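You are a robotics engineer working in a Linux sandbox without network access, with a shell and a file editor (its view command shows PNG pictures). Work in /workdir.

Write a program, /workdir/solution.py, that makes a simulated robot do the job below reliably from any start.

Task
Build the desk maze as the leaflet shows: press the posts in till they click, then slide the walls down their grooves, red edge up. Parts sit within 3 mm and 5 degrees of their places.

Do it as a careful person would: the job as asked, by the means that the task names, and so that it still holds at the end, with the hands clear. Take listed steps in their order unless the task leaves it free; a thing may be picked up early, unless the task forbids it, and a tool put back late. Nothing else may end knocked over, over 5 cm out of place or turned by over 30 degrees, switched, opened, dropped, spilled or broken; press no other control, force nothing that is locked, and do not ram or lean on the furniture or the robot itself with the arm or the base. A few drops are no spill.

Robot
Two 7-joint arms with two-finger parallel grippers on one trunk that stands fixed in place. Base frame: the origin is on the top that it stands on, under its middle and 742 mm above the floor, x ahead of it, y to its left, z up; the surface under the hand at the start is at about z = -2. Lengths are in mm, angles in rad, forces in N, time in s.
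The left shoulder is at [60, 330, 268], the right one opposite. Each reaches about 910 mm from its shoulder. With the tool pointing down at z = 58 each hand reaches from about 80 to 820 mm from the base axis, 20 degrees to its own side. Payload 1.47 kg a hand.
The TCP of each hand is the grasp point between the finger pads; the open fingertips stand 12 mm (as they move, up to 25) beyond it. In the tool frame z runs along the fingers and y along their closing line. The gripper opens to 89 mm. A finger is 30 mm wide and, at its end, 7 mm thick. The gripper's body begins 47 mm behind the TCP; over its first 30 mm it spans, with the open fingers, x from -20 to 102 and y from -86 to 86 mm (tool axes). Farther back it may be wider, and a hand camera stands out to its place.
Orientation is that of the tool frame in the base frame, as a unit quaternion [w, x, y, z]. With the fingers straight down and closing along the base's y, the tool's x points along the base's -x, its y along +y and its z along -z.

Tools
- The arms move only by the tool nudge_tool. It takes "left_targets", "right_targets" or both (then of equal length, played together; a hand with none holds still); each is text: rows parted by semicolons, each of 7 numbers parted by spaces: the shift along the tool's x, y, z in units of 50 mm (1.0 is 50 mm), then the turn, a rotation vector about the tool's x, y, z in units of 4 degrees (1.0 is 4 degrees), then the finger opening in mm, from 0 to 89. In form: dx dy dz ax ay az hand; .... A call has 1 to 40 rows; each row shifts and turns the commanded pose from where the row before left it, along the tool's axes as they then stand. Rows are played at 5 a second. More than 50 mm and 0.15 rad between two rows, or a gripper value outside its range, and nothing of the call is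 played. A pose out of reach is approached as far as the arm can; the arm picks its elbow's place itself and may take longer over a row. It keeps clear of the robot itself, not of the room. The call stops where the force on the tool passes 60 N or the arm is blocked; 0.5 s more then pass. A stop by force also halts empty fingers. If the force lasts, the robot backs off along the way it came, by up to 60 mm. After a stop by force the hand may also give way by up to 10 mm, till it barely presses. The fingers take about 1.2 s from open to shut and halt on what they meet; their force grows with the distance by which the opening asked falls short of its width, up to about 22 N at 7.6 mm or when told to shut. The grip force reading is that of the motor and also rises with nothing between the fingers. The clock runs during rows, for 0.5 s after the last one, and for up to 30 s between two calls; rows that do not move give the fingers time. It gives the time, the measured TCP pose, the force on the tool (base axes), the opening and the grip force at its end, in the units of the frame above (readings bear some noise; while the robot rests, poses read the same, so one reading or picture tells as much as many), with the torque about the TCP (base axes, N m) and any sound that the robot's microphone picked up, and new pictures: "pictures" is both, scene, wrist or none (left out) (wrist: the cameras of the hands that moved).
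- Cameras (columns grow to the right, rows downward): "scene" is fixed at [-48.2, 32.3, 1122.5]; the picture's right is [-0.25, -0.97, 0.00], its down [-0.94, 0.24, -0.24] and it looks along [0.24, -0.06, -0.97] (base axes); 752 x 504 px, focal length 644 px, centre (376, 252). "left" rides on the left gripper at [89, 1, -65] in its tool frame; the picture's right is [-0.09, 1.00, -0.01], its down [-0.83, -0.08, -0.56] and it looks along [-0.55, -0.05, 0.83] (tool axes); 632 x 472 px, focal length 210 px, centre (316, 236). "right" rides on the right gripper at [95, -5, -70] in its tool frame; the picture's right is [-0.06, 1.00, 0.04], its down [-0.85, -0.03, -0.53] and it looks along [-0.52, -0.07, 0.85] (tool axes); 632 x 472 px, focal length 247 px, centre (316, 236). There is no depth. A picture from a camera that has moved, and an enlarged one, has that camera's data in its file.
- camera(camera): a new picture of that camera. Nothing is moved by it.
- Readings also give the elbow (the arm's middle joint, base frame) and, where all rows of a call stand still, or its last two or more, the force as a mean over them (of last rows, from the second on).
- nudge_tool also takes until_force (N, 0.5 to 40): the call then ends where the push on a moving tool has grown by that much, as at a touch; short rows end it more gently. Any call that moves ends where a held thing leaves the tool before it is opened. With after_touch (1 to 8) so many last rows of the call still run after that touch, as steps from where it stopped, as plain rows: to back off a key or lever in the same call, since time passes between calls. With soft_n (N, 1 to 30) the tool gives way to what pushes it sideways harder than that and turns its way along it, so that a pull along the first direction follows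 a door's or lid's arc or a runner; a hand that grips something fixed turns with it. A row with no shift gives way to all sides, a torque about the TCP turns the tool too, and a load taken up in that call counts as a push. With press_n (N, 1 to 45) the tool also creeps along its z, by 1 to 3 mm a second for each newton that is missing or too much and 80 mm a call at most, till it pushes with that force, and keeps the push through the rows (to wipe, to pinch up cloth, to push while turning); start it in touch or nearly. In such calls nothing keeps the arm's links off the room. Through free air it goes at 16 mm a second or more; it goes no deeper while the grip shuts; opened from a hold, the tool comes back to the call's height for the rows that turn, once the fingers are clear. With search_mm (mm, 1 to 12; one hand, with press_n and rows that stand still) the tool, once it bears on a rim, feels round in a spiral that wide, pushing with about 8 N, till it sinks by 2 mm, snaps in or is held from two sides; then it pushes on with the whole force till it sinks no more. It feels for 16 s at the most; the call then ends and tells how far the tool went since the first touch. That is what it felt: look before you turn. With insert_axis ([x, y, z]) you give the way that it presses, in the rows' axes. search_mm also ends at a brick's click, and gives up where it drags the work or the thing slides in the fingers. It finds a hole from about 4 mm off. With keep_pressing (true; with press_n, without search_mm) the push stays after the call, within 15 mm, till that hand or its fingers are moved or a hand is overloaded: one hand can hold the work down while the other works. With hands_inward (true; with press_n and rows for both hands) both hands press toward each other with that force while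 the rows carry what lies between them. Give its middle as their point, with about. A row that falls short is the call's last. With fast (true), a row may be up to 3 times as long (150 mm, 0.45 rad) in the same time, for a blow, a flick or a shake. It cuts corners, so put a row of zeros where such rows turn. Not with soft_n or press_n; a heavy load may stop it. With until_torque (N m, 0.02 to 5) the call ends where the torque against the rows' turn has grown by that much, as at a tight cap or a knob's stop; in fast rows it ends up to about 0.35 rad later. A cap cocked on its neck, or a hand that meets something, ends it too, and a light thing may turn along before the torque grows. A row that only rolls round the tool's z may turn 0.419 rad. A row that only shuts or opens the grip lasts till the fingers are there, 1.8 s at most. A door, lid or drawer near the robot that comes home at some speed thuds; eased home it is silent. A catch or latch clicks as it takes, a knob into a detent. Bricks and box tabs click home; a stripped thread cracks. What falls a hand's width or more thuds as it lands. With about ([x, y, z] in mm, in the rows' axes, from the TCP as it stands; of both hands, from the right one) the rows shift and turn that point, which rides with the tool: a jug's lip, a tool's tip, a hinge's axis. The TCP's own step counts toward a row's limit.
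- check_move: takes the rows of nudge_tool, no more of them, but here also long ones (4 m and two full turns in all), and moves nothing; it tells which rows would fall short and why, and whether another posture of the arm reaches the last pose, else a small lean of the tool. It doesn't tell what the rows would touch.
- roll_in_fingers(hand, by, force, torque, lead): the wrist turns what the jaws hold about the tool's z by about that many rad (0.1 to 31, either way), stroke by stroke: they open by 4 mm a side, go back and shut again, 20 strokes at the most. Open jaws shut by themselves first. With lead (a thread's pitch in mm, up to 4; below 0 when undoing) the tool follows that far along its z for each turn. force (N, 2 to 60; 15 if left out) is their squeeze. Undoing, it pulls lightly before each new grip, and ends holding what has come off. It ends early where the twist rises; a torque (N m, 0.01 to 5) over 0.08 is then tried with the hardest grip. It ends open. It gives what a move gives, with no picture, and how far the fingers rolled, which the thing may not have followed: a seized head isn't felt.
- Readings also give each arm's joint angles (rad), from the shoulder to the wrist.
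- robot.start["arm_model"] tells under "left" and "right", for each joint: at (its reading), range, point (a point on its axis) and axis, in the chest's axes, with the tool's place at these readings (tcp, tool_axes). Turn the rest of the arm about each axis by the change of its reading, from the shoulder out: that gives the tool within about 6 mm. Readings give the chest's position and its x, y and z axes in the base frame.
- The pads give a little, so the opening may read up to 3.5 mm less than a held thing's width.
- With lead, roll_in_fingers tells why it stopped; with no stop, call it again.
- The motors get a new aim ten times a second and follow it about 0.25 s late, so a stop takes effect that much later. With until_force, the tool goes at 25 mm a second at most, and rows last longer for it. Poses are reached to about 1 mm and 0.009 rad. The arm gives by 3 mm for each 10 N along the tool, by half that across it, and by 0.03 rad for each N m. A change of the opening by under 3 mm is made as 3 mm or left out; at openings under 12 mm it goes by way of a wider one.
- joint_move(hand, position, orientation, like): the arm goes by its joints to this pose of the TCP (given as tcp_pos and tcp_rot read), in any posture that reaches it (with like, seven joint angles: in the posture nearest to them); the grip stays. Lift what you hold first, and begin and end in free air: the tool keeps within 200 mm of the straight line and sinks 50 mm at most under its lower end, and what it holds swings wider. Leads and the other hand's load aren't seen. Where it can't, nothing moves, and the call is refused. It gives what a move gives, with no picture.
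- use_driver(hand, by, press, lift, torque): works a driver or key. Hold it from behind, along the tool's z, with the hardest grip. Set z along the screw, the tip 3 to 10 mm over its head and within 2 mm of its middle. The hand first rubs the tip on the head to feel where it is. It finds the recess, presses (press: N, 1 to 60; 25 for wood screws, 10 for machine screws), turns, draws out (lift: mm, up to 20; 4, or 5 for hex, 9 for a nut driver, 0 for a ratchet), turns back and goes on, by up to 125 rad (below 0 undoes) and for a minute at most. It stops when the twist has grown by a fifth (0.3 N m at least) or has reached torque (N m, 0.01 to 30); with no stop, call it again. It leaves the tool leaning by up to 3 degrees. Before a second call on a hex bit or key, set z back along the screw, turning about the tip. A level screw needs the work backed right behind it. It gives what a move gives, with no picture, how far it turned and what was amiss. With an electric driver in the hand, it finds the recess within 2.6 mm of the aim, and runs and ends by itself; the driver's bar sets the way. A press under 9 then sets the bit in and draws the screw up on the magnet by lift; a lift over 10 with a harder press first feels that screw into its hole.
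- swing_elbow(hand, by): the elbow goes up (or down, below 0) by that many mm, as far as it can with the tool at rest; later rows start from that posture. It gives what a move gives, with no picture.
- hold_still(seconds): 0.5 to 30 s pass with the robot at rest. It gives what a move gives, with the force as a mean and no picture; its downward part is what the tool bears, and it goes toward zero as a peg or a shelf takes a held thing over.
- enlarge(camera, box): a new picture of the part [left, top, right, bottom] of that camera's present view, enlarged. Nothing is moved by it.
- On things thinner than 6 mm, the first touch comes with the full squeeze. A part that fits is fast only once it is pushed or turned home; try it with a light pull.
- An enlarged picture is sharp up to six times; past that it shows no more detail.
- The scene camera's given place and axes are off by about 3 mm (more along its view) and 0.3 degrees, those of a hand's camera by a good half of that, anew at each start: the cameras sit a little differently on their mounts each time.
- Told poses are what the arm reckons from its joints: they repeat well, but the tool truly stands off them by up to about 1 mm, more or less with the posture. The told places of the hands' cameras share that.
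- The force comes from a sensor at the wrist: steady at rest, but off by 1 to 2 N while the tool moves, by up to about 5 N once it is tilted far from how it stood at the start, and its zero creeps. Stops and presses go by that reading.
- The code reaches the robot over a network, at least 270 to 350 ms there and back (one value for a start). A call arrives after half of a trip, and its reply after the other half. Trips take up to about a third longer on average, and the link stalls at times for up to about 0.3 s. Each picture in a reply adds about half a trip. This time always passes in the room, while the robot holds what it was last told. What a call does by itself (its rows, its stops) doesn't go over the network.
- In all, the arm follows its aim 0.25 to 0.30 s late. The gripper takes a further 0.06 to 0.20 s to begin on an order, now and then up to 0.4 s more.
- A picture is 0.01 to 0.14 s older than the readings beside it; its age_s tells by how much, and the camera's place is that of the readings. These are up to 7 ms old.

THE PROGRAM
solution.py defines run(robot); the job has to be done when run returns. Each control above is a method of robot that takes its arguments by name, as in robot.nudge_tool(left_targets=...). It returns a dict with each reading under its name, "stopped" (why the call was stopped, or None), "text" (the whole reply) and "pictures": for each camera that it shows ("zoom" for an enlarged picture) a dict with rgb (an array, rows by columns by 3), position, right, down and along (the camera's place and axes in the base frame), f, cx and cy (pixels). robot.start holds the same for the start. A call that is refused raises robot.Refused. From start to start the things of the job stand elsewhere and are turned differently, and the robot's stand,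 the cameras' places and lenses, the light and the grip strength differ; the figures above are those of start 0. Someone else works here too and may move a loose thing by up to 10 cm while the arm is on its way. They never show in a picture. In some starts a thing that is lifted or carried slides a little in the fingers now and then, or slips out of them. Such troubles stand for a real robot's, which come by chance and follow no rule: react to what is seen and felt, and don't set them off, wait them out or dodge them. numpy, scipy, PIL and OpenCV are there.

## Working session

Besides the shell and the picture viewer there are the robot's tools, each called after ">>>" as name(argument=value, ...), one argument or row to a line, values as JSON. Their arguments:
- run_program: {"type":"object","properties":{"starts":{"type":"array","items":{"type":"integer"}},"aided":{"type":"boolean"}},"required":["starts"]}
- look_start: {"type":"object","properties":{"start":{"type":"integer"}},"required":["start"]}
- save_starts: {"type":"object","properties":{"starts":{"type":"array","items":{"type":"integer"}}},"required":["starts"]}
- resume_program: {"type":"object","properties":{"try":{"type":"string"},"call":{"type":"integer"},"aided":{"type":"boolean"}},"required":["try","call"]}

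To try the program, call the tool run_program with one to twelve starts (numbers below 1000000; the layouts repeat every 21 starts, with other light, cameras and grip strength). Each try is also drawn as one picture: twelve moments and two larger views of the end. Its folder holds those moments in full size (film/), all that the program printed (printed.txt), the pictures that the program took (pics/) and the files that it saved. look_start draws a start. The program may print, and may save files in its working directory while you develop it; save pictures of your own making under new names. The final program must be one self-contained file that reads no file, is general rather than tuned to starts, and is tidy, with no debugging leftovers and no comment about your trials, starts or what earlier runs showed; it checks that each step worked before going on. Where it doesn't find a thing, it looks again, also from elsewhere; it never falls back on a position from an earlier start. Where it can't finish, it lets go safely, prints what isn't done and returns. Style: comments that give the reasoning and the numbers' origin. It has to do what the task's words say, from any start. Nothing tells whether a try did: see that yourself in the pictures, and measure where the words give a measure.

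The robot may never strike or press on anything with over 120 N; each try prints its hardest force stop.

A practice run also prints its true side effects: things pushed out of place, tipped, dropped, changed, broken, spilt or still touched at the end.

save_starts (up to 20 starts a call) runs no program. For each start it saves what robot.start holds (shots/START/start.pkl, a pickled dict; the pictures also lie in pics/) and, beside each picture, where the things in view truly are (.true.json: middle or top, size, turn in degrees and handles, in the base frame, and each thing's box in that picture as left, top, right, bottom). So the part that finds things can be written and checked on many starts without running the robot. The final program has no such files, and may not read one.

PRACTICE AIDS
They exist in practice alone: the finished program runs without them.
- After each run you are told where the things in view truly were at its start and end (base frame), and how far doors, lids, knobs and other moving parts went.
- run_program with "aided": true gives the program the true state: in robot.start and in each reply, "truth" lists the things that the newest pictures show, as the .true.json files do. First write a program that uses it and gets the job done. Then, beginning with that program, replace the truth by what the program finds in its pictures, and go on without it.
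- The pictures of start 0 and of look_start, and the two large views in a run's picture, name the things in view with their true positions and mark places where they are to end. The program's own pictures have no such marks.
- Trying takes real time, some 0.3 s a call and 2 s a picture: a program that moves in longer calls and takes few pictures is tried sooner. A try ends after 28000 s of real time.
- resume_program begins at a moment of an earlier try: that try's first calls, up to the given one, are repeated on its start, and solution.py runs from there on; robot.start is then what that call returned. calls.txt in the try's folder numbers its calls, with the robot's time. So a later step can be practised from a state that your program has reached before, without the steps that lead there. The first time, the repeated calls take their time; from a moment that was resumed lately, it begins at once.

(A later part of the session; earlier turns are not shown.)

```bash
cd /workdir; cat src/p3*.py
```

```text
# -------------------------------------------------------------------------- the board

class Board:
    """The socket grid: its origin is the middle of the top face, x runs along the rows."""

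    def __init__(self, x, y, z, yaw, scale):
        self.numbers = np.array([x, y, z, yaw, scale])
        self.frame = shift(x, y, z) @ turn(z=yaw)
        self.z, self.yaw, self.scale = z, yaw, scale
        self.table = z - BOARD_THICK * scale

    def at(self, node, height=0.0):
        """Pose of a node, or of a place between nodes, `height` (at scale 1) over the board."""
        local = np.array([(node[0] - 1.5) * PITCH, (node[1] - 1) * PITCH, height])
        return self.frame @ shift(*(local * self.scale))


def find_board(view, z, least=0.8, most=1.2):
    """A first estimate, at a scale in this range, from the START and GOAL squares."""
    smooth = cv2.GaussianBlur(view.rgb, (0, 0), 0.8)

    def squares(colour):
        return [(frame, (a + b) / 2) for level in (0.15, 0.25, 0.35)
                for frame, a, b, fill, _ in patches(view, colour(smooth) > level, z)
                if least * LABEL < b <= a < most * LABEL and a < 1.2 * b and fill > 0.8]

    best, limit = None, 0.25
    for (start, a), (goal, b) in itertools.product(squares(greenness), squares(yellowness)):
        way = (goal - start)[:3, 3]  # two cells along and one back
        scale = np.linalg.norm(way) / (PITCH * np.sqrt(5))
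        if not least < scale < most:
            continue
        yaw = bearing(way) - np.arctan(0.5)
        misfit = sum(abs(wrap(bearing(f[:, 0]) - yaw, np.pi / 2)) + abs(side / scale / LABEL - 1)
                     for f, side in ((start, a), (goal, b)))
        if misfit < limit:
            best, limit = Board(*((start + goal)[:3, 3] / 2), yaw, scale), misfit
    return best


def find_mark(view, board, node, filled, reach=7.0):
    """Centre of a socket's white rim or, if filled, of its post's red top; None if unseen."""
    plane = board.at(node, HEIGHT - CAP / 2 if filled else 0.0)
    step = 0.2 * board.scale
    size = 32 if filled else 45  # in steps; a post's pattern ends short of the walls beside it
    image, to_base = view.flattened(plane, size * step + reach, step)
    x, y = np.abs(np.mgrid[-size:size + 1, -size:size + 1]) * 0.2
    outer, inner = np.maximum(x, y), np.minimum(x, y)
    if filled:  # the core and the four ribs make five red squares
        pattern = (outer <= CORE / 2) | ((inner >= CORE / 2) & (outer <= WIDTH / 2))
        image = np.clip(redness(image), 0.15, 0.6)
    else:
        pattern = (outer > CORE / 2 + 0.3) & (outer <= WIDTH / 2)
        image = np.sqrt(image.mean(2))
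    blur = max(0.7 / view.pixels_per_mm(plane[:3, 3]) / step, 1.0)
    pattern = cv2.GaussianBlur(pattern.astype(np.float32), (0, 0), blur)
    cell, score = peak(cv2.matchTemplate(image, pattern, cv2.TM_CCOEFF_NORMED))
    place = to_base(cell + size)
    whole = view.shows(place + corners(box(WIDTH + 3, WIDTH + 3, 0)) @ plane[:3, :3].T).all()
    return place if score > 0.72 and whole else None


def calibrate(views, board, touched):
    """Fit the board, the cameras' mounting errors and the arms' offsets to the sockets.

    Each hand's views face opposite ways, so a level error of its camera's mount shows
    as a disagreement between them. A height error does not; `touched`, the board's
    height as felt by each hand, settles that. What the two arms still disagree by is
    split between them. Returns the board and, for each hand, (offset, mount).
    """
    z = np.mean(list(touched.values()))
    sights = []
    for view in views:
        guess = find_board(view, z) or board
        places = [(node, find_mark(view, guess, node, False)) for node in SOCKETS]
        seen = [(view, node, view.project(place)) for node, place in places if place is not None]
        if len(seen) < 4:
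            raise Trouble("too few sockets are to be seen")
        sights += seen

    def corrections(x):
        middle = shift(x[0], x[1], z)
        return {hand: (middle @ shift(*(SIDE[hand] * x[16:18]), z - touched[hand])
                       @ turn(z=SIDE[hand] * x[18]) @ inverse(middle),
                       pose(x[k:k + 3], rotation(x[k + 3:k + 6])))
                for hand, k in zip(HANDS, (4, 10))}

    # The mounts are told to about 2 mm and 0.2 degrees, the arms to 1 mm; a sighting is good to 0.1 mm.
    spread = np.r_[np.tile(np.repeat([2.0, 0.2 * DEG], 3), 2), 1.0, 1.0, 0.2 * DEG]

    def misfit(x):
        grid, mend = Board(x[0], x[1], z, x[2], x[3]), corrections(x)
        for view in views:
            view.frame = mend[view.hand][0] @ view.told @ mend[view.hand][1]
        errors = [(view.on_level(pixel, z) - grid.at(node)[:3, 3])[:2] for view, node, pixel in sights]
        return np.r_[np.ravel(errors) / 0.1, x[4:] / spread]

    first = np.r_[board.numbers[[0, 1, 3, 4]], np.zeros(len(spread))]
    x = least_squares(misfit, first, loss="soft_l1", f_scale=2.0, x_scale="jac").x
    if np.median(np.abs(misfit(x))) > 4:
        raise Trouble("the views of the board disagree")
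    return Board(x[0], x[1], z, x[2], x[3]), corrections(x)




# ------------------------------------------------------------ the mat and the leaflet

class Mat:
    """A map of where the table's mat has been seen bare. All else may be in the way."""

    STEP, HALF = 2.0, np.array([800.0, 500.0])

    def __init__(self, board):
        self.plane = board.frame @ shift(z=board.table - board.z)
        self.seen = np.zeros((2 * self.HALF[::-1] / self.STEP + 1).astype(int), bool)
        self.tints = {}

    def add(self, view):
        logs = np.log(cv2.GaussianBlur(view.rgb, (0, 0), 1.0) + 6)
        tint = logs[..., [0, 2]] - logs[..., [1]]
        if view.hand not in self.tints:  # each camera has its own cast; most of what surrounds the board is mat
            ring = apply(self.plane, [(x, y, 0) for x in range(-450, 451, 15) for y in range(-180, 150, 15)
                                      if abs(x) > 2.2 * PITCH])
            columns, rows = view.project(ring[view.shows(ring)]).astype(int).T
            self.tints[view.hand] = np.median(tint[rows, columns], 0)
        mask = copy.copy(view)
        alike = np.linalg.norm(tint - self.tints[view.hand], axis=2) < 0.09  # grey is 0.2 or more away
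        alike &= logs[..., 1] > np.log(35)  # black has no tint to speak of
        mask.rgb = np.pad(alike[1:-1, 1:-1], 1).astype(np.float32)
        self.seen |= ndimage.binary_opening(mask.flattened(self.plane, self.HALF, self.STEP)[0] > 0.5)

    def bare(self, points):
        """Which of these points stand over bare mat."""
        cells = np.round((apply(inverse(self.plane), points)[..., :2] + self.HALF) / self.STEP).astype(int)
        cells = np.clip(cells, 0, np.subtract(self.seen.shape[::-1], 1))
        return self.seen[cells[..., 1], cells[..., 0]]


def find_leaflet(mat):
    """The sheet behind the board as (pose, box), from the mat that it covers.

    The origin is on the sheet's foot line; y runs up the sheet and z out of its face.
    """
    def border(frame, across, start):
        """How sharply, and at which y of the frame, bare mat gives way to something long."""
        ys = np.arange(start, start + 300, 2.0)
        bare = mat.bare(apply(frame, np.stack(np.meshgrid(across, ys, 0.0), -1)))[..., 0].mean(1)
        return max((bare[k - 5:k].mean() - bare[k:k + 5].mean() - bare[k:k + 40].mean(), ys[k])
                   for k in range(5, len(ys) - 40))

    (sharpness, distance), yaw = max((border(mat.plane @ turn(z=yaw), np.arange(-170, 171, 4), PITCH), yaw)
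                                     for yaw in np.arange(-20, 20.1, 0.5) * DEG)
    line = mat.plane @ turn(z=yaw) @ shift(y=distance)
    ends = [-side * border(line @ turn(z=side * np.pi / 2), -side * np.arange(-70, -4, 2), -330)[1]
            for side in (-1, 1)]
    if sharpness < 0.4:
        raise Trouble("the leaflet is not to be seen")
    return line @ turn(x=LEAFLET_SLOPE), box(ends, (0, (ends[1] - ends[0]) / np.sqrt(2)), (-60, 0))


def read_plan(view, sheet):
    """The edges of the grid that carry a wall in the leaflet's view "from above"."""
    page = copy.copy(view)
    page.frame = inverse(sheet) @ view.frame
    plan = find_board(page, 0.0, 0.15, 0.5)
    if plan is None or not view.shows([(sheet @ plan.at(node))[:3, 3] for node in NODES], border=12).all():
        raise Trouble("the leaflet's plan is not to be seen")
    drawn = []
    for a, b in EDGES:
        middle = plan.at(np.add(a, b) / 2) @ turn(z=bearing(np.subtract(b, a)))
        strip, _ = page.flattened(middle, np.array([PITCH / 4, WIDTH]) * plan.scale, plan.scale)
        if redness(strip).mean(1).max() > 0.35:
            drawn.append((a, b))
    return drawn


def leaflet_step(edge):
    """The leaflet's step for a wall: inner walls, then the back, the sides and the front."""
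    column, row = np.add(*edge) / 2
    return 4 if row == 2 else 6 if row == 0 else 5 if column in (0, 3) else 3
```

```bash
cd /workdir; cat src/p4*.py
```

```text
# -------------------------------------------------------------------------- the parts

OUTER, INNER, RED = range(3)  # kinds of edges: white on a darker ground, white on white, red on anything


class Shape:
    """A part as white and red boxes, with points along their edges for fitting.

    The origin is the middle of the part's body and z points to its red face.
    """

    def __init__(self, kind, white, red, scale, spacing):
        self.kind = kind
        self.boxes = scale * np.array([*white, *red])
        self.bounds = np.array([self.boxes.min((0, 1)), self.boxes.max((0, 1))])
        self.size = self.bounds[1] - self.bounds[0]
        rows = []
        for k, bounds in enumerate(self.boxes):
            is_red = k >= len(white)
            others = np.delete(self.boxes, k, 0)[is_red * len(white):]
            for along, a, b in itertools.product(range(3), (0, 1), (0, 1)):
                u, v = (along + 1) % 3, (along + 2) % 3
                low, high = bounds[:, along]
                gap = spacing / 2 if high - low < 15 else spacing  # short edges fix the ends
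                count = int((high - low) / gap) if high - low > 1 else 0
                for t in (np.arange(count) + 1) / (count + 1):
                    point = np.zeros(3)
                    point[[along, u, v]] = low + t * (high - low), bounds[a, u], bounds[b, v]
                    faces = (2 * a - 1) * np.eye(3)[u], (2 * b - 1) * np.eye(3)[v]
                    if not ((others[:, 0] < point + 0.01) & (point - 0.01 < others[:, 1])).all(1).any():
                        rows.append((point, np.eye(3)[along], faces, is_red))
        self.points, self.tangents, self.faces, self.red = (np.array(c) for c in zip(*rows))

    def edges(self, view, frame, every=1):
        """The edge points that face the camera, their outward normals in the picture, and their kinds."""
        eye = apply(inverse(frame), view.eye)
        facing = (np.einsum("nkd,nd->nk", self.faces, eye - self.points) > 0).sum(1)
        chosen = np.flatnonzero((facing == 1) | (facing == 2) & ~self.red)[::every]
        chosen = chosen[~crossed(self.points[chosen], eye, self.boxes)]
        points, tangents = self.points[chosen], self.tangents[chosen]
        out = unit(np.cross(tangents, eye - points))
        out *= np.where(np.sum(out * self.faces[chosen].sum(1), 1, keepdims=True) < 0, -1, 1)
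        backed = crossed(2 * (points + 0.4 * out) - eye, eye, self.boxes) | (facing[chosen] == 2)
        # An edge and the eye span a plane; its normal, in the camera's axes, is that of the edge's image.
        normals = unit(out @ (inverse(view.frame) @ frame)[:2, :3].T)
        return points, normals, np.where(self.red[chosen], RED, np.where(backed, INNER, OUTER))


def post_shape(scale):
    top, half = HEIGHT / 2, WIDTH / 2
    signs = list(itertools.product((-1, 1), repeat=2))
    ribs = [box((a * GROOVE / 2, a * half), (b * GROOVE / 2, b * half), (-top, top - CAP)) for a, b in signs]
    # The peg's last 2.5 mm taper to half its width.
    core = [box(CORE, CORE, (2.5 - top - PEG, top - CAP)), box(CORE / 2, CORE / 2, (-top - PEG, 0.9 - top - PEG))]
    caps = [box((a * CORE / 2, a * half), (b * CORE / 2, b * half), (top - CAP, top)) for a, b in signs]
    return Shape("post", ribs + core, caps + [box(CORE, CORE, (top - CAP, top))], scale, 1.2)


def wall_shape(scale):
    top = HEIGHT / 2
    white = [box(WALL_BODY, WIDTH, (-top, top - CAP)), box(WALL_LENGTH, TONGUE, (-top, top - CAP))]
    return Shape("wall", white, [box(WALL_BODY, WIDTH, (top - CAP, top))], scale, 2.0)


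def nudged(frame, axes, change):
    """`frame` shifted along and turned about `axes` by the six numbers of `change`."""
    return pose(frame[:3, 3] + axes @ change[:3], rotation(axes @ change[3:]) @ frame[:3, :3])


def edge_layers(view):
    """Brightness and redness. White stands out best in the red channel, as the mat is green."""
    return np.log(view.rgb[..., 0] + 8), 2 * np.clip(redness(view.rgb), 0.1, 0.9)


def strength(white, red, kinds):
    """How well a fall in brightness or redness suits an edge. In shade, white may be the darker side."""
    return np.where(kinds == RED, red, np.maximum(white, np.where(kinds == INNER, -1, -0.4) * white))


def match_part(view, shape, guesses, axes, spread, solids):
    """Slide each guess over a coarse map of the picture's edges: [(score, guess, shift along axes)]."""
    cell = max(shape.size.max() / 55 * view.pixels_per_mm(guesses[0][:3, 3]), 1.0)
    small = [cv2.resize(layer, None, fx=1 / cell, fy=1 / cell, interpolation=cv2.INTER_AREA)
             for layer in edge_layers(view)]
    slopes = [(cv2.Sobel(layer, -1, 1, 0) + 1j * cv2.Sobel(layer, -1, 0, 1)) / -4 for layer in small]
    known = np.zeros(small[0].shape, np.uint8)  # where other things account for the edges
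    for frame, bounds in solids:
        tips = apply(frame, corners(grown((frame, bounds), 1.5)[1]))
        if (apply(inverse(view.frame), tips)[:, 2] > 20).all():
            cv2.fillConvexPoly(known, cv2.convexHull((view.project(tips) / cell).astype(np.int32)), 1)
    maps = np.full((3, 24, *np.add(known.shape, 2)), 0.15, np.float32)
    for kind, k in itertools.product(range(3), range(24)):
        falls = [(slope * np.exp(-1j * k * np.pi / 12)).real for slope in slopes]
        white, red = (fall * (fall / (np.abs(slope) + 1e-6)) ** 10 for fall, slope in zip(falls, slopes))
        answer = np.tanh(np.maximum(strength(white, red, kind), 0) / 0.25).astype(np.float32)
        answer = cv2.GaussianBlur(cv2.dilate(answer, None), (0, 0), 0.8)
        maps[kind, k, 1:-1, 1:-1] = np.where(known, 0.15 + 0.3 * answer, answer)

    middle = guesses[0][:3, 3]
    effect = (view.project(middle + axes.T) - view.project(middle)).T * spread[:3] / cell
    reach = np.ceil(np.abs(effect).sum(1)).astype(int)
    steps = np.mgrid[-reach[0]:reach[0] + 1, -reach[1]:reach[1] + 1].reshape(2, -1).T
    shifts = steps @ np.linalg.pinv(effect).T
    steps, shifts = (column[np.abs(shifts).max(1) <= 1] for column in (steps, shifts))
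    matches = []
    for guess in guesses:
        points, normals, kinds = shape.edges(view, guess, every=3)
        cells = ((view.project(apply(guess, points)) + 0.5) // cell).astype(int) + 1
        columns, rows = (np.clip(cells[:, k] + steps[:, k, None], 0, maps.shape[3 - k] - 1) for k in (0, 1))
        directions = np.round(bearing(normals.T) * 12 / np.pi).astype(int) % 24
        score = maps[kinds, directions, rows, columns] @ weights(normals) - 0.02 * np.sum(shifts ** 2, 1)
        matches.append((score.max(), guess, shifts[score.argmax()] * spread[:3]))
    return sorted(matches, key=lambda match: -match[0])


def lengthwise(normals):
    """Which edge points belong to the long sides. Those fit wherever the part has slid along them."""
    return np.abs(normals @ np.linalg.eigh(normals.T @ normals)[1][:, 1]) > 0.9


def weights(normals):
    """Weights that give the ends as much say as the long sides."""
    sides = lengthwise(normals)
    return 0.5 / np.where(sides, sides.sum(), (~sides).sum())


def fit_part(view, shape, guesses, axes, spread, solids=(), tries=2):
    """Lay a part's edges on those of the picture.

    `spread` says how far the part may be from a guess, along and about `axes`. The
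    guesses that match best are refined by least squares on the edges found nearby.
    Returns the best pose and the share of its edges that the picture bears out.
    """
    density = view.pixels_per_mm(guesses[0][:3, 3])
    spread = np.asarray(spread, float)
    layers = [cv2.GaussianBlur(layer, (0, 0), max(0.15 * density, 0.9)) for layer in edge_layers(view)]

    def refine(guess, change):
        for reach in (shape.size.max() / 25, shape.size.max() / 40, 1.0, 0.7, 0.7):
            frame = nudged(guess, axes, change)
            points, normals, kinds = shape.edges(view, frame)
            shown = view.shows(apply(frame, points), solids, border=6)
            points, normals, kinds = points[shown], normals[shown], kinds[shown]
            if len(points) < 25:
                return guess, 0.0
            pixels = view.project(apply(frame, points))
            offsets = np.linspace(-1, 1, 41) * max(reach * density, 2.5)
            inner, outer = ((pixels + (offsets[:, None, None] + gap) * normals).astype(np.float32)
                            for gap in (-1.5, 1.5))
            slope = strength(*(cv2.remap(layer, inner, None, cv2.INTER_LINEAR, borderMode=cv2.BORDER_REPLICATE)
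                               - cv2.remap(layer, outer, None, cv2.INTER_LINEAR, borderMode=cv2.BORDER_REPLICATE)
                               for layer in layers), kinds)
            # Of several edges within reach, a near one goes before a stronger one.
            crests = (slope[1:-1] >= slope[:-2]) & (slope[1:-1] > slope[2:]) & (slope[1:-1] > 0.05)
            merit = crests * np.tanh(slope[1:-1] / 0.2) * (1 - 0.7 * (offsets[1:-1, None] / offsets[-1]) ** 2)
            found, trust = offsets[1:-1][merit.argmax(0)], merit.max(0)

            def misfit(x):
                moved = view.project(apply(nudged(guess, axes, x), points)) - pixels
                across = (np.sum(moved * normals, 1) - found) / density / 0.15
                # Points on one edge err alike, so all of them count as some 20 sightings.
                return np.r_[np.sign(across) * np.sqrt(np.log1p(across ** 2) * trust * 20 / len(points)),
                             2 * x / spread]

            change = least_squares(misfit, change, x_scale=spread, max_nfev=12).x
        borne_out = np.minimum(2 * trust, 1) * (np.abs(found) < max(0.35 * density, 1))
        sides = lengthwise(normals)
        return nudged(guess, axes, change), np.sqrt(np.prod([borne_out[group].sum() / max(group.sum(), 8)
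                                                            for group in (sides, ~sides)]))

    return max((refine(guess, np.r_[moved, 0, 0, 0])
                for _, guess, moved in match_part(view, shape, guesses, axes, spread, solids)[:tries]),
               key=lambda fit: fit[1])


def lying_poses(shape, frame, eye, levels, yaws, tilted):
    """Ways in which a part that is seen in the direction of `frame` may rest on one of these levels."""
    long = shape.size.argmax()
    flat = turn(y=np.pi / 2) if long == 2 else np.eye(4)  # its length along x
    rolls = np.arange(0, 90 if long == 2 else 360, 15 if tilted else 90) * DEG
    pitches = np.arange(-35, 36, 7) * DEG if tilted else (0,)
    yaws = bearing(frame[:, long]) + np.add.outer((0, np.pi)[:1 + (long == 2)], yaws).ravel()
    ray = apply(frame, shape.bounds.mean(0)) - eye
    poses = []
    for level, yaw, pitch, roll in itertools.product(levels, yaws, pitches, rolls):
        turned = turn(z=yaw) @ turn(y=pitch) @ turn(x=roll) @ flat
        height = level + np.abs(turned[2, :3]) @ shape.size / 2
        if level == levels[0] or abs(pitch) < 0.01:
            poses.append(shift(*(eye + ray * (height - eye[2]) / ray[2])) @ turned @ shift(*-shape.bounds.mean(0)))
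    return poses


def spot_walls(view, level, scale):
    """Poses of walls that stand on `level`, found by their red tops."""
    red = redness(cv2.GaussianBlur(view.rgb, (0, 0), 0.6))
    found = []
    for frame, length, width, fill, colours in patches(view, red > 0.4, level + HEIGHT * scale):
        if (abs(length / scale - WALL_BODY) < 9 and 7 < width / scale < 19 and fill > 0.6
                and np.median(redness(colours)) > 0.5):
            found.append(frame @ shift(z=-HEIGHT / 2 * scale))
    return found


def spot_bars(view, centre, half, length, width):
    """White bars of this size on the level of `centre`: [(pose, contrast)], x along the bar.

    A bar counts by the least of its contrasts to the strips along both sides and
    across both ends, so longer or broader white things do not answer.
    """
    step = length / 20
    image, to_base = view.flattened(shift(*centre), half, step)
    # White is bright in both red and blue; the mat and the board are dark in both.
    dim, bright = np.moveaxis(np.log(np.sort(image[..., ::2], 2) + 8), 2, 0).copy()
    size = int((length / 2 + 18) / step)
    y, x = np.mgrid[-size:size + 1, -size:size + 1] * step
    angles = np.arange(18) * 10 * DEG
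    scores = []
    for angle in angles:
        along, across = x * np.cos(angle) + y * np.sin(angle), y * np.cos(angle) - x * np.sin(angle)

        def mean(layer, a0, a1, c0, c1):
            area = ((along >= a0) & (along <= a1) & (across >= c0) & (across <= c1)).astype(np.float32)
            return cv2.filter2D(layer, -1, area / area.sum(), borderType=cv2.BORDER_REPLICATE)

        a, c = length / 2, width / 2
        inside = np.min([mean(dim, k * a / 3.3, (k + 2) * a / 3.3, 1 - c, c - 1) for k in (-3, -1, 1)], 0)
        around = np.sort([mean(bright, -a, a, c + 5, c + 10), mean(bright, -a, a, -c - 10, -c - 5),
                          mean(bright, a + 8, a + 14, -c, c), mean(bright, -a - 14, -a - 8, -c, c)], 0)
        scores.append(inside - 0.6 * around[3] - 0.4 * around[2])
    best, which = np.max(scores, 0), np.argmax(scores, 0)
    tops = (best == ndimage.maximum_filter(best, 17)) & (best > 0.1)
    return [(pose(to_base((c, r))) @ turn(z=angles[which[r, c]]), best[r, c]) for r, c in np.argwhere(tops)]
```

```bash
cd /workdir; cat src/p5*.py
```

```text
# --------------------------------------------------------------------------- the arms

def finger_solids(tool, opening):
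    """The fingers: 7 mm thick over their last 12 mm and 13 mm behind that."""
    tip, half = fingertip(opening), opening / 2
    return [(tool, box(30, (side * half, side * (half + thick)), (tip - back, tip - front)))
            for side in (-1, 1) for thick, front, back in ((7, 0, 12), (13, 12, 50))]


def hand_solids(tool, opening):
    """The whole hand, as outlined in pictures that the other hand took of it."""
    return finger_solids(tool, opening) + [(tool, bounds) for bounds in (
        box(26, opening + 72, (-32, fingertip(opening) - 38)),  # finger links
        box(20, 116 + 0.68 * opening, (-75, -32)),              # knuckles
        box(52, 100, (-90, -45)),                               # body
        box(76, 104, (-215, -90)),                              # motor and flange
        box((-58, 0), 34, (-120, -78)),                         # plug
        box((0, 114), 48, (-105, -52)))]                        # camera


class Chain:
    """The joints of an arm, as told by robot.start."""

    def __init__(self, start, hand):
        model = start["arm_model"][hand]
        chest = pose(start["chest position"], np.transpose(start["chest axes"]))
        self.rest = np.array(model["at"])
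        self.low, self.high = np.transpose(model["range"]) + [[0.06], [-0.06]]
        self.points = apply(chest, model["point"])
        self.axes = unit(np.array(model["axis"]) @ chest[:3, :3].T)
        self.tool = chest @ pose(model["tcp"], Rotation.from_matrix(np.transpose(model["tool_axes"])).as_matrix())
        self.shoulder = self.points[0]

    def forward(self, joints):
        """The tool's pose, and a point and a direction for each joint's axis."""
        frame, points, axes = np.eye(4), [], []
        for point, axis, angle in zip(self.points, self.axes, joints - self.rest):
            points.append(apply(frame, point))
            axes.append(frame[:3, :3] @ axis)
            spin = rotation(angle * axis)
            frame = frame @ pose(point - spin @ point, spin)
        return frame @ self.tool, np.array(points), np.array(axes)

    def solve(self, target, joints):
        """Joint angles near these for a tool pose, or None. The third joint is spared: the elbow stays up."""
        ease = np.array([1, 1, 0.25, 1, 1, 1, 1])
        for _ in range(30):
            tool, points, axes = self.forward(joints)
            error = np.r_[(target - tool)[:3, 3] / 300, rotation_vector(target @ inverse(tool))]
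            if np.abs(error).max() < 5e-4:
                return joints
            slopes = np.vstack([np.cross(axes, tool[:3, 3] - points).T / 300, axes.T]) * ease
            step = ease * (slopes.T @ np.linalg.solve(slopes @ slopes.T + 1e-4 * np.eye(6), error))
            free = joints + step * min(1, 0.5 / max(np.abs(step).max(), 1e-9))
            joints = np.clip(free, self.low, self.high)
            ease = np.where(joints == free, ease, 0.02)
        return None

    def posture(self, target, twist=0.0):
        """An elbow-up posture for a tool pose, sought from this twist of the forearm; or None."""
        outward = bearing(target[:3, 3] - 250 * target[:3, 2] - self.shoulder)
        seed = np.array([self.axes[0, 2] * outward, 0, 0, 2.4, twist, 0.7 * np.cos(twist / 1.2), 0])
        tool, _, axes = self.forward(seed)
        spin = Rotation.from_matrix((target @ inverse(tool))[:3, :3]).as_quat()
        seed[6] = wrap(2 * np.arctan2(spin[:3] @ axes[6], spin[3]))
        return self.solve(target, seed)

    def links(self, joints):
        """Solids of the shoulder with the upper arm, and of the forearm with the wrist."""
        _, points, axes = self.forward(joints)
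        upper = rod(points[1] + 55 * axes[1], points[1] - 135 * axes[1], 50) + rod(points[1], points[3], 48)
        lower = rod(points[3], points[5], 45) + rod(points[5] - 65 * axes[5], points[5] + 65 * axes[5], 40)
        return upper, lower + rod(points[6] - 60 * axes[6], points[6] + 60 * axes[6], 40)


class Arm:
    """One arm with its gripper and camera. Poses are mended by `offset` on the way in and out."""

    def __init__(self, robot, hand):
        self.robot, self.hand = robot, hand
        self.chain = Chain(robot.start, hand)
        self.offset = self.mount = np.eye(4)
        self.read(robot.start)
        self.aim = self.told  # rows add to the commanded pose, which no reply tells
        self.opening = min(self.width, WIDE)
        self.lens = View(robot.camera(camera=hand)["pictures"][hand])
        self.bracket = inverse(self.told) @ self.lens.told
        self.part = self.held = None  # what it holds, and that part's pose in the tool frame

    @property
    def tool(self):
        return self.offset @ self.told

    def read(self, reply):
        w, x, y, z = reply[self.hand + "_tcp_rot"]
        self.told = pose(reply[self.hand + "_tcp_pos"], Rotation.from_quat([x, y, z, w]).as_matrix())
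        self.joints = np.array(reply[self.hand + "_joint angles"])
        self.width = reply[self.hand + "_grip_width"]
        self.force = np.array(reply[self.hand + "_ft_force"])
        self.clicked = any(sound in str(reply.get("heard")) for sound in ("snap", "click"))

    def solids(self, tool, opening=None):
        load = [(tool @ self.held, self.part.shape.bounds)] if self.part else []
        return hand_solids(tool, self.width if opening is None else opening) + load

    def over(self, seat):
        """How high the held part is over the pose that it is to have."""
        return (self.tool @ self.held - seat)[2, 3]

    def move(self, control, **arguments):
        try:
            reply = control(**arguments)
        except self.robot.Refused as refusal:
            raise Trouble(f"the {self.hand} arm refused a move: {refusal}") from refusal
        self.read(reply)
        log(None, reply, self.hand)
        return reply

    def swing(self, target, joints):
        """Go by the joints, to this posture.

        With a load the robot refuses wide swings, such as turning the wrist over;
        those are made in short legs along the same way.
        """
        def leg(goal, posture):
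            try:
                reply = self.robot.joint_move(
                    hand=self.hand, position=goal[:3, 3].tolist(), like=posture.tolist(),
                    orientation=np.roll(Rotation.from_matrix(goal[:3, :3]).as_quat(), 1).tolist())
            except self.robot.Refused:
                return False
            self.read(reply)
            log(None, reply, self.hand)
            self.aim = self.told if reply["stopped"] else goal
            if reply["stopped"]:
                raise Trouble(reply["stopped"])
            return True

        stages = list(np.linspace(self.joints, joints, 8)[1:-1]) if self.part else []
        while not leg(inverse(self.offset) @ target, joints):
            if not stages:
                raise Trouble(f"the {self.hand} arm finds no way")
            leg(self.chain.forward(stages[0])[0], stages.pop(0))

    def rows(self, goal, step, rest=0):
        """The straight way to a told pose in rows of at most `step` mm, then `rest` still rows."""
        way, spin = (goal - self.aim)[:3, 3], rotation_vector(inverse(self.aim) @ goal)
        count = min(int(np.ceil(max(np.linalg.norm(way) / step, np.linalg.norm(spin) / 0.12) - 1e-6)), 40 - rest)
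        rows = [np.r_[way @ self.aim[:3, :3] @ rotation(spin * k / count) / 50, spin / (4 * DEG)] / count
                for k in range(count)] + [np.zeros(6)] * max(rest, count == 0)
        text = "; ".join(" ".join(f"{number:.5f}" for number in (*row, self.opening)) for row in rows)
        return {self.hand + "_targets": text}

    def reaches(self, target):
        """Whether the robot itself finds the straight way to this pose open."""
        return "fall short" not in self.robot.check_move(**self.rows(inverse(self.offset) @ target, 20))["text"]

    def glide(self, target, step=40.0, rest=0, **feeling):
        """Go straight. A stop is trouble, except at a touch that the move feels for."""
        goal = inverse(self.offset) @ target
        reply = self.move(self.robot.nudge_tool, **self.rows(goal, step, rest), **feeling)
        stopped = reply["stopped"] or ""
        if "row's line" in stopped:
            line = unit((goal - self.aim)[:3, 3])
            self.aim = shift(*line * (line @ (self.told - goal)[:3, 3])) @ goal
        else:
            self.aim = self.told if stopped else goal
        if stopped and ("row's line" not in stopped or not feeling):
            raise Trouble(stopped)
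        if "out of reach" in reply["text"] and np.linalg.norm((self.told - goal)[:3, 3]) > 3:
            self.aim = self.told
            raise Trouble(f"the {self.hand} hand fell short")

    def rise(self, by, step=40.0, rest=0, **feeling):
        self.glide(shift(z=by) @ self.offset @ self.aim, step, rest, **feeling)

    def touch_down(self, by, force, step=5.0):
        """Sink until the push has grown by `force`; returns how much of the way was left."""
        lowest = self.aim[2, 3] - by
        self.rise(-by, step, until_force=force)
        return self.told[2, 3] - lowest

    def press(self, by, force):
        """From a touch, push straight down with this force on what may give by so much.

        The arm itself gives by 0.3 mm for each newton, and stretches outward by a
        fifth of that, which would drag the board along; the aim makes up for both.
        """
        inward = unit(np.r_[(self.chain.shoulder - self.told[:3, 3])[:2], 0])
        way = (by + 0.3 * force) * (0.2 * inward - UP)
        self.glide(shift(*way) @ self.offset @ self.aim, step=2.0, until_force=force)

    def feel_for_hole(self, radius):
        """Rub round in a spiral under a light push until the held part sinks in."""
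        reply = self.move(self.robot.nudge_tool, **self.rows(self.aim, 1.0, 4), press_n=9, search_mm=radius,
                          insert_axis=(-self.aim[2, :3]).tolist())
        # Where the push lasts, the arm has given way by 0.3 mm for each newton.
        push = 0 if reply["stopped"] else self.force[2]
        self.aim = shift(z=-0.3 * push) @ self.told

    def settle(self, target, tolerance=0.25):
        """Come down onto a pose from just above, making up for what the joints' friction leaves.

        All steps go down slowly, so friction pulls the same way as on the way further in.
        """
        trim = np.zeros(6)
        for height in (4.5, 3.0, 1.5, 0.0):
            goal = shift(z=height) @ target
            self.glide(nudged(goal, np.eye(3), trim), step=4.0)
            error = np.r_[(goal - self.tool)[:2, 3], 0, rotation_vector(goal @ inverse(self.tool))]
            if np.linalg.norm(error[:2]) < tolerance and np.abs(error[3:]).max() < tolerance / 40:
                break
            trim += error

    def grip(self, opening):
        if abs(opening - self.opening) > 0.5:
            self.opening = opening
            self.move(self.robot.nudge_tool, **self.rows(self.aim, 1.0, 2))

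    def release(self):
        self.part = self.held = None
        self.grip(self.width + 2 * GAP)

    def back_off(self):
        self.glide(self.offset @ self.aim @ shift(z=-STAND_OFF - 15), step=20)

    def look(self, points=None):
        """A new picture, enlarged as far as these points allow."""
        if points is None:
            picture = self.robot.camera(camera=self.hand)["pictures"][self.hand]
        else:
            self.lens.frame = self.tool @ self.bracket @ self.mount
            size = np.array(self.lens.rgb.shape[1::-1])
            pixels = np.clip(self.lens.project(points), 0, size)
            span = size * np.clip((np.ptp(pixels, axis=0) / size).max() * 1.1, 1 / 6, 0.98)
            corner = np.clip((pixels.min(0) + pixels.max(0) - span) / 2, 0, size - span)
            window = np.round(np.r_[corner, corner + span]).astype(int).tolist()
            picture = self.robot.enlarge(camera=self.hand, box=window)["pictures"]["zoom"]
        view = View(picture, self.offset, self.mount)
        view.hand, view.screens = self.hand, finger_solids(self.tool, self.width + 3)
        return view
```

```bash
cd /workdir; cat src/p6*.py src/p7*.py
```

```text
# --------------------------------------------------------------------------- the desk

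SURE = 0.25  # parts lying free rate higher than this; labels, strips and shadows lower


class Part:
    """A loose part, or something that looks like one until it is seen close up."""

    def __init__(self, shape, frame):
        self.shape, self.frame = shape, frame
        self.distance = np.inf  # of the nearest camera that has seen it there
        self.rating = 0.0  # how much it looks like a part
        self.cost = 1.0  # of taking it, when last planned
        self.setbacks = 0  # while in a hand
        self.failures = collections.Counter()  # by the traits of the grasps that failed on it

    @property
    def solid(self):
        return self.frame, self.shape.bounds


class Desk:
    """What is known of the things on the table."""

    def __init__(self, board, shoulders, views):
        self.board = board
        self.shapes = {"post": post_shape(board.scale), "wall": wall_shape(board.scale)}
        self.built = {"post": list(CORNERS), "wall": []}
        self.loose = []
        self.dismissed = []  # what has turned out not to be a part
        # The robot's fixed parts: the camera mast on its foot and bracket, and the arms' columns.
        self.stand = [*rod((-3, 0, 0), (-3, 0, 65), 52), (np.eye(4), box((-100, 70), 54, (60, 105))),
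                      *rod((-15, 0, 100), (-45, 0, 900), 22)]
        for x, y, z in shoulders:
            self.stand += rod((x, y, 0), (x, y, 16), 63) + rod((x, y, 0), (x, y, z + 50), 50)
        self.mat = Mat(board)
        for view in views:
            self.mat.add(view)
        self.leaflet = find_leaflet(self.mat)

    def seat(self, kind, place):
        """The pose of a post at a node, or of a wall on an edge."""
        if kind == "post":
            return self.board.at(place, HEIGHT / 2)
        return self.board.at(np.add(*place) / 2, HEIGHT / 2) @ turn(z=bearing(np.subtract(*place)))

    def maze(self):
        return [(self.seat(kind, place), self.shapes[kind].bounds)
                for kind, places in self.built.items() for place in places]

    def slab(self):
        return self.board.frame, self.board.scale * box(
            3 * PITCH + 2 * BOARD_RIM, 2 * PITCH + 2 * BOARD_RIM, (-BOARD_THICK, 0))

    def things(self, but=None):
        """All that a hand has to keep off, apart from the robot itself: table, board, then the rest."""
        table = self.mat.plane, box(3000, 3000, (-500, 0))
        return [table, self.slab(), grown(self.leaflet, 6), *self.maze(),
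                *(part.solid for part in self.loose if part is not but and part.rating > SURE)]

    def level(self, point):
        """The height of what is under a point: the board or the table."""
        frame, bounds = self.slab()
        over = (np.abs(apply(inverse(frame), point)[:2]) < bounds[1, :2]).all()
        return self.board.z if over else self.board.table

    def follow(self, off):
        """The board is loose and may creep. A sighting is off by as much, so it counts by half."""
        self.board = Board(*(self.board.numbers + np.r_[off[:2] / 2, 0, 0, 0]))

    def dismiss(self, part):
        self.loose.remove(part)
        self.dismissed.append(part.frame)

    def notice(self, view, centre, half, fallen=False):
        """Take note of the loose parts that a view shows within `half` of `centre`."""
        scale = self.board.scale
        self.mat.add(view)
        for level in (self.board.table, self.board.z)[:1 + fallen]:
            for frame in spot_walls(view, level, scale):
                self.enter(view, "wall", frame, level, 2.0)
            # kind, its length, width and height as it lies, and its pose in the frame of that bar
            ways = [("post", HEIGHT + 2, WIDTH, WIDTH, turn(y=np.pi / 2))]
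            if fallen:
                ways = [("wall", WALL_BODY, HEIGHT, WIDTH, turn(x=np.pi / 2)),
                        ("wall", WALL_BODY, WIDTH, HEIGHT, turn(x=np.pi))] + ways
            for kind, length, width, height, lying in ways:
                top = (*centre[:2], level + (height - 4) * scale)
                for frame, contrast in spot_bars(view, top, half, length * scale, width * scale):
                    self.enter(view, kind, frame @ shift(z=(4 - height / 2) * scale) @ lying, level, contrast)

    def enter(self, view, kind, frame, level, contrast):
        """Add a sighting to the list of loose parts, unless something known accounts for it."""
        shape, middle = self.shapes[kind], frame[:3, 3]
        distance = np.linalg.norm(view.eye - middle)
        known = [part for part in self.loose if part.shape is shape and apart(part.frame, frame) < 14]
        screens = [self.leaflet, *self.stand, *self.maze()]
        if kind == "post":
            screens += [part.solid for part in self.loose if part.shape is not shape]
        top = apply(frame, 1.1 * corners(shape.bounds))
        top = top[top[:, 2] > middle[2]]
        around = middle + np.array([(np.cos(a), np.sin(a), 0) for a in np.arange(24) * np.pi / 12]) * 32
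        rating = contrast * (self.mat.bare(around).mean() ** 2 if level == self.board.table else 0.5)
        if (rating < 0.06 or self.level(middle) != level or distance > 1.7 * (view.eye[2] - middle[2])
                or not view.shows(top).all()
                or not view.shows(top.mean(0), [grown(solid, 3) for solid in screens]).all()):
            return
        if rating <= SURE and any(apart(other, frame) < 25 for other in self.dismissed):
            return
        part = known[0] if known else Part(shape, frame)
        if not known:
            self.loose.append(part)
        if distance < part.distance:
            part.frame, part.distance = frame, distance
        part.rating = max(part.rating, rating)


# --------------------------------------------------------------------------- planning

# A way for an arm to get to a tool pose: straight down from `hover`, where its posture
# is `joints`, while the other arm stands in its resting place number `rest`.
Approach = collections.namedtuple("Approach", "cost arm tool hover joints rest")

# A grasp on a part as it lies: whether by its ends instead of its sides, half turns of
# the hand, its lean along the pads, how far off the middle, and the gap beside each finger.
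Grasp = collections.namedtuple("Grasp", "endwise flip lean offset gap")


def upright(frame):
    """Which axis of a pose stands most upright."""
    return np.abs(frame[2, :3]).argmax()


def alike(a, b, within=0.5):
    """Whether two poses are turned about the same."""
    return np.linalg.norm(rotation_vector(inverse(a) @ b)) < within


def squared(shape, held):
    """A part's pose in the hand once the pads have turned it square and centred it."""
    closing = np.abs(held[1, :3]).argmax()
    normal = held[:3, closing] * np.sign(held[1, closing])
    axes = rotation(unit(np.cross(normal, (0, 1, 0))) * np.arccos(min(normal[1], 1))) @ held[:3, :3]
    return pose((held[0, 3], -axes[1] @ shape.bounds.mean(0), held[2, 3]), axes)


def grasp_pose(part, grasp):
    """The tool's pose for a grasp, the width between the fingers, and the part's pose in the hand."""
    frame, bounds = part.frame, part.shape.bounds
    size = bounds[1] - bounds[0]
    thin, long = sorted({0, 1, 2} - {upright(frame)}, key=lambda k: size[k])
    closing, along = (long, thin) if grasp.endwise else (thin, long)
    point = frame[:3, 3] + grasp.offset * frame[:3, along] + bounds[:, closing].mean() * frame[:3, closing]
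    # The fingers reach 18 mm down a tall part, and to just over the foot of a low one.
    half = np.abs(frame[2, :3]) @ (bounds[1] * (np.arange(3) != long))
    point[2] += max(half - 18, 1.2 - half + 15 * abs(np.sin(grasp.lean)))
    tool = downward(point, bearing(frame[:, along]) + grasp.flip * np.pi, grasp.lean)
    tool = tool @ shift(z=-fingertip(max(size[closing], 18)))
    return tool, size[closing], squared(part.shape, inverse(tool) @ frame)


def grasps(part):
    """The grasps worth trying on a part: [(cost, Grasp)]."""
    standing = upright(part.frame) == 2
    # A part that lies is taken at one end, which leaves room for the other hand.
    offsets = {("wall", True): (0, 10, -10, 20, -20, 32, -32), ("wall", False): (30, -30, 38, -38, 0),
               ("post", True): (0, 8, -8), ("post", False): (-15, -19, -12, -9, 0, 15)}[part.shape.kind, standing]
    holds = [(False, offset, abs(offset - offsets[0]) / 60) for offset in offsets]
    if part.shape.kind == "post" and not standing:
        holds += [(True, offset, 1.0) for offset in (0, 11, -11)]
    leans = np.array([0, 8, -8, 15, -15, 25, -25, 38, -38][:9 if standing else 7]) * DEG
    return [(cost + abs(lean) * (3 if standing else 7) + (GAP - gap) / 6, Grasp(endwise, flip, lean, offset, gap))
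            for (endwise, offset, cost), flip, lean, gap in itertools.product(holds, (0, 1), leans, (GAP, 3.0))]


def purchase(shape, held, width):
    """The area, in square mm, that a pad has in common with the side of the part's body."""
    x, z = np.mgrid[-14.5:15, -24.5:0]
    points = apply(inverse(held), np.stack([x, 0 * x, z + fingertip(width)], -1))
    return (np.abs(points) < shape.bounds[1]).all(-1).sum()


def handovers(shape, held, width):
    """Grips from the red side for a second hand: [(cost, its pose in the first hand's frame)]."""
    giver = hand_solids(np.eye(4), width + 2 * GAP) + finger_solids(np.eye(4), width)
    depths, offsets, rolls = (((15, 12, 9), (0, 5, -5), 4) if shape.kind == "post"
                              else ((18,), (0, 10, -10, 20, -20), 2))
    options = []
    for depth, offset, roll in itertools.product(depths, offsets, range(rolls)):
        taker = (held @ turn(z=roll * 2 * np.pi / rolls) @ shift(offset, 0, shape.bounds[1, 2] - depth)
                 @ turn(y=np.pi) @ shift(z=-fingertip(WIDTH)))
        if abs(taker[2, 2]) < 0.7:  # the hands meet at 45 to 135 degrees
            opened = hand_solids(taker, np.ptp(shape.bounds[:, 1]) + 2 * GAP)
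            if clearance(giver, opened[:4] + [grown(solid, 5) for solid in opened[4:]]) > 2.5:
                options.append(((depths[0] - depth) / 4 + abs(offset) / 15 + 1 - abs(taker[1, 1]), taker))
    return sorted(options, key=lambda option: option[0])


def fit_to_build(shape, held):
    """Whether a part is held from its red side and squarely enough to be put in."""
    lean, offset = (17 * DEG, 23) if shape.kind == "wall" else (35 * DEG, 25)
    return held[2, 2] < -np.cos(lean) and abs(held[0, 3]) < offset


class Planner:
    """Chooses grasps and postures that keep the arms clear of the desk and of each other."""

    def __init__(self, arms):
        self.arms = arms
        self.desk = None
        self.passing_costs = {}
        self.rests = {hand: [] for hand in HANDS}
        for hand, outward in itertools.product(HANDS, np.array([15, 45, 75]) * DEG):
            chain = arms[hand].chain
            place = apply(shift(*chain.shoulder[:2]) @ turn(z=SIDE[hand] * outward), (250, 0, 300))
            tool = downward(place, SIDE[hand] * (outward - 105 * DEG))
            self.rests[hand].append((tool, chain.posture(tool)))

    def body(self, arm, joints):
        """Solids of a whole arm in a posture."""
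        return sum(arm.chain.links(joints), hand_solids(arm.chain.forward(joints)[0], WIDE))

    def approach(self, arm, tool, opening, lift=None, limit=np.inf):
        """The cheapest Approach to a tool pose, or None if none costs less than `limit`."""
        desk = self.desk
        hover = shift(z=desk.board.table + HOVER - tool[2, 3] if lift is None else lift) @ tool
        hands = hand_solids(tool, opening) + hand_solids(hover, opening)
        other, best = self.arms[OTHER[arm.hand]], None
        for twist in (0.0, 2.8, -2.8):  # with its wrist turned over, an arm reaches closer to its own column
            low = arm.chain.posture(tool, twist) if abs(twist) / 2 < limit else None
            high = None if low is None else arm.chain.solve(hover, low)
            if high is None:
                continue
            moving, room = list(hands), []
            for joints, place in ((low, tool), (high, hover)):
                upper, lower = arm.chain.links(joints)
                room.append(clearance(hand_solids(place, opening), upper))
                moving += lower
            room += [clearance(moving, desk.stand), clearance(moving, [desk.leaflet]) + 15]
            for rest, (_, posture) in enumerate(self.rests[other.hand]):
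                # The robot stops its arms some 50 mm short of each other.
                spare = clearance(moving, [grown(solid, 45) for solid in self.body(other, posture)])
                cost = (abs(twist) / 2 + abs(low[2]) + 0.3 * rest + max(20 - min(room), 0) / 5 + (30 - spare) / 15
                        + 2 * max(abs(low[6]) - 2.7, 0) + max(1.6 - low[3], 0))
                if min(room) > 0 and spare > -25 and cost < limit:
                    best, limit = Approach(cost, arm, tool, hover, high, rest), cost
                if spare > 25:
                    break
        return best

    def finger_cost(self, part, tool, opening):
        """What speaks against lowering the open hand over a part; infinite if it would touch."""
        desk = self.desk
        things = desk.things(but=part)
        hand = hand_solids(tool, opening)
        if clearance(hand, things) < 0.3:
            return np.inf
        on_table = desk.level(part.frame[:3, 3]) == desk.board.table
        tips = apply(tool, [(x, side * (opening / 2 + y), fingertip(opening))
                            for x in range(-16, 17, 4) for side in (-1, 1) for y in (2, 5, 8)])
        clutter = 1 - desk.mat.bare(tips).mean() if on_table and tips[:, 2].min() < desk.board.z - 4 else 0
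        return max(5 - clearance(hand, things[2 - on_table:]), 0) / 2 + 3 * clutter

    def pick(self, part, limit, hovering=None):
        """The cheapest way under `limit` to take a part, as (Approach, Grasp), or None.

        An arm that is `hovering` over the part already is favoured, turned as it is.
        """
        choices = []
        for hand, (cost, grasp) in itertools.product(HANDS, grasps(part)):
            far = np.linalg.norm(part.frame[:2, 3] - self.arms[hand].chain.shoulder[:2]) / 500
            failed = sum(part.failures[trait] for trait in (hand, *enumerate(grasp), (hand, grasp)))
            choices.append((cost + far + failed, hand, grasp))
        best = None
        for cost, hand, grasp in sorted(choices):
            if cost >= limit:
                break
            tool, width, held = grasp_pose(part, grasp)
            opening = width + 2 * grasp.gap
            cost += max(120 / (purchase(part.shape, held, width) + 1) - 1, 0) ** 2 * 4
            cost += 1.2 * (hovering is not None and not (hovering.hand == hand and alike(hovering.tool, tool)))
            cost += self.finger_cost(part, tool, opening) if cost < limit else 0
            if cost < limit and not fit_to_build(part.shape, held):
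                # It needs the other hand or, failing that, has to be set down and taken anew.
                key = part.shape.kind, tuple(np.round(held[:3] * (10, 10, 10, 1)).flat)
                if key not in self.passing_costs:
                    self.passing_costs[key] = min([4, *(extra for extra, _ in handovers(part.shape, held, width))])
                cost += self.passing_costs[key]
            way = self.approach(self.arms[hand], tool, opening, limit=limit - cost) if cost < limit else None
            if way:
                best, limit = (way._replace(cost=cost + way.cost), grasp), cost + way.cost - 0.1
        return best

    def placing(self, arm, place):
        """(Approach, the part's final pose) for putting in what the arm holds, or None."""
        kind, options = arm.part.shape.kind, []
        turns = 4 if kind == "post" else 2
        for k in range(turns if fit_to_build(arm.part.shape, arm.held) else 0):
            seat = self.desk.seat(kind, place) @ turn(z=k * 2 * np.pi / turns)
            tool = seat @ inverse(arm.held)
            way = self.approach(arm, tool, arm.width + 2 * GAP)
            if way and clearance(hand_solids(tool, arm.width + 2 * GAP), [self.desk.slab(), *self.desk.maze()]) > 1:
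                options.append((way.cost + abs(way.joints[6] - arm.joints[6]) / 10, way, seat))
        return min(options, key=lambda option: option[0])[1:] if options else None

    def meeting(self, giver):
        """Approaches of the giving and of the taking hand for a hand-over, or None.

        The hands lean toward each other over the board, where nothing tall stands.
        """
        taker, options = self.arms[OTHER[giver.hand]], []
        for extra, relative in handovers(giver.part.shape, giver.held, giver.width)[:4]:
            down, across = unit(relative[:3, 2] + UP), SIDE[giver.hand] * unit(relative[:3, 2] - UP)
            pair = pose(giver.held[:3, 3], np.column_stack([np.cross(down, across), across, -down]))
            for ahead, yaw in itertools.product((340, 300), (0, 0.35, -0.35)):
                tool = shift(ahead, 0, self.desk.board.table + HOVER) @ turn(z=yaw) @ inverse(pair)
                ways = (self.approach(giver, tool, giver.width, 0),
                        self.approach(taker, tool @ relative @ shift(z=-STAND_OFF), WIDTH + 2 * GAP, 0))
                both = hand_solids(tool, giver.width) + hand_solids(tool @ relative, WIDTH)
                if all(ways) and clearance(both, self.desk.things()) > 8:
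                    options.append((extra + abs(yaw) + ways[0].cost + ways[1].cost, ways))
        return min(options, key=lambda option: option[0])[1] if options else None

    def viewpoint(self, point, height, heading):
        """An Approach from which an empty hand sees a point, facing near `heading`; or None."""
        hands = sorted(HANDS, key=lambda hand: -SIDE[hand] * point[1])
        for back, swerve, hand in itertools.product((0, 90, 180), (0, 1, -1, 2, -2, 3), hands):
            arm = self.arms[hand]
            tool = downward((*point[:2], self.desk.board.table + height), heading + swerve) @ shift(x=back)
            arm.lens.frame = tool @ arm.bracket
            if not arm.part and arm.lens.shows(point, [self.desk.leaflet, *self.desk.stand], border=40).all():
                way = self.approach(arm, tool, WIDE, 0, limit=1.3)
                if way:
                    return way
        return None

    def route(self, arm, tool, joints):
        """How high to lift before and after a move by the joints: (start, end, the end's joints)."""
        things = self.desk.things()
        for height in (HOVER, HOVER + 60, HOVER + 120, HOVER + 180):
            start, end = (shift(z=max(self.desk.board.table + height - frame[2, 3], 0)) @ frame
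                          for frame in (arm.tool, tool))
            first, last = arm.chain.solve(start, arm.joints), arm.chain.solve(end, joints)
            if first is None or last is None:
                continue
            room = [clearance(arm.solids(arm.chain.forward(between)[0]), things)
                    for between in np.linspace(first, last, 20)]
            if min(room) > min(20, room[0] - 2, room[-1] - 2):
                return start, end, last
        raise Trouble(f"the {arm.hand} arm has no clear way")

    def free_spot(self, arm):
        """An Approach for setting the held part down level on bare mat, with room around it."""
        desk, shape = self.desk, arm.part.shape
        top = -np.eye(3)[upright(arm.held)] * np.sign(arm.held[2, upright(arm.held)])
        level = np.array([np.roll(top, 1), np.cross(top, np.roll(top, 1)), top])
        height = -(corners(shape.bounds) @ top).min()
        room = ndimage.distance_transform_edt(ndimage.binary_closing(desk.mat.seen, iterations=2)) * Mat.STEP
        spots = []
        for cell in np.argwhere(room[::15, ::15] > 45) * 15:
            point = apply(desk.mat.plane, [*(cell[::-1] * Mat.STEP - Mat.HALF), height])
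            reach = min(np.linalg.norm(point[:2] - other.chain.shoulder[:2]) for other in self.arms.values())
            if 300 < reach < 520 and point[0] > 150:
                spots.append((np.linalg.norm(point - arm.tool[:3, 3]) - 8 * min(room[tuple(cell)], 70), *point))
        for (_, *point), yaw in itertools.product(sorted(spots), np.arange(4) * np.pi / 2):
            frame = shift(*point) @ turn(z=yaw) @ pose(axes=level)
            tool = frame @ inverse(arm.held)
            if clearance(arm.solids(tool, arm.width + 2 * GAP), desk.things()[1:]) > 20:
                way = self.approach(arm, tool, arm.width + 2 * GAP, limit=1.3)
                if way:
                    return way
        raise Trouble("there is no free spot on the table")
```

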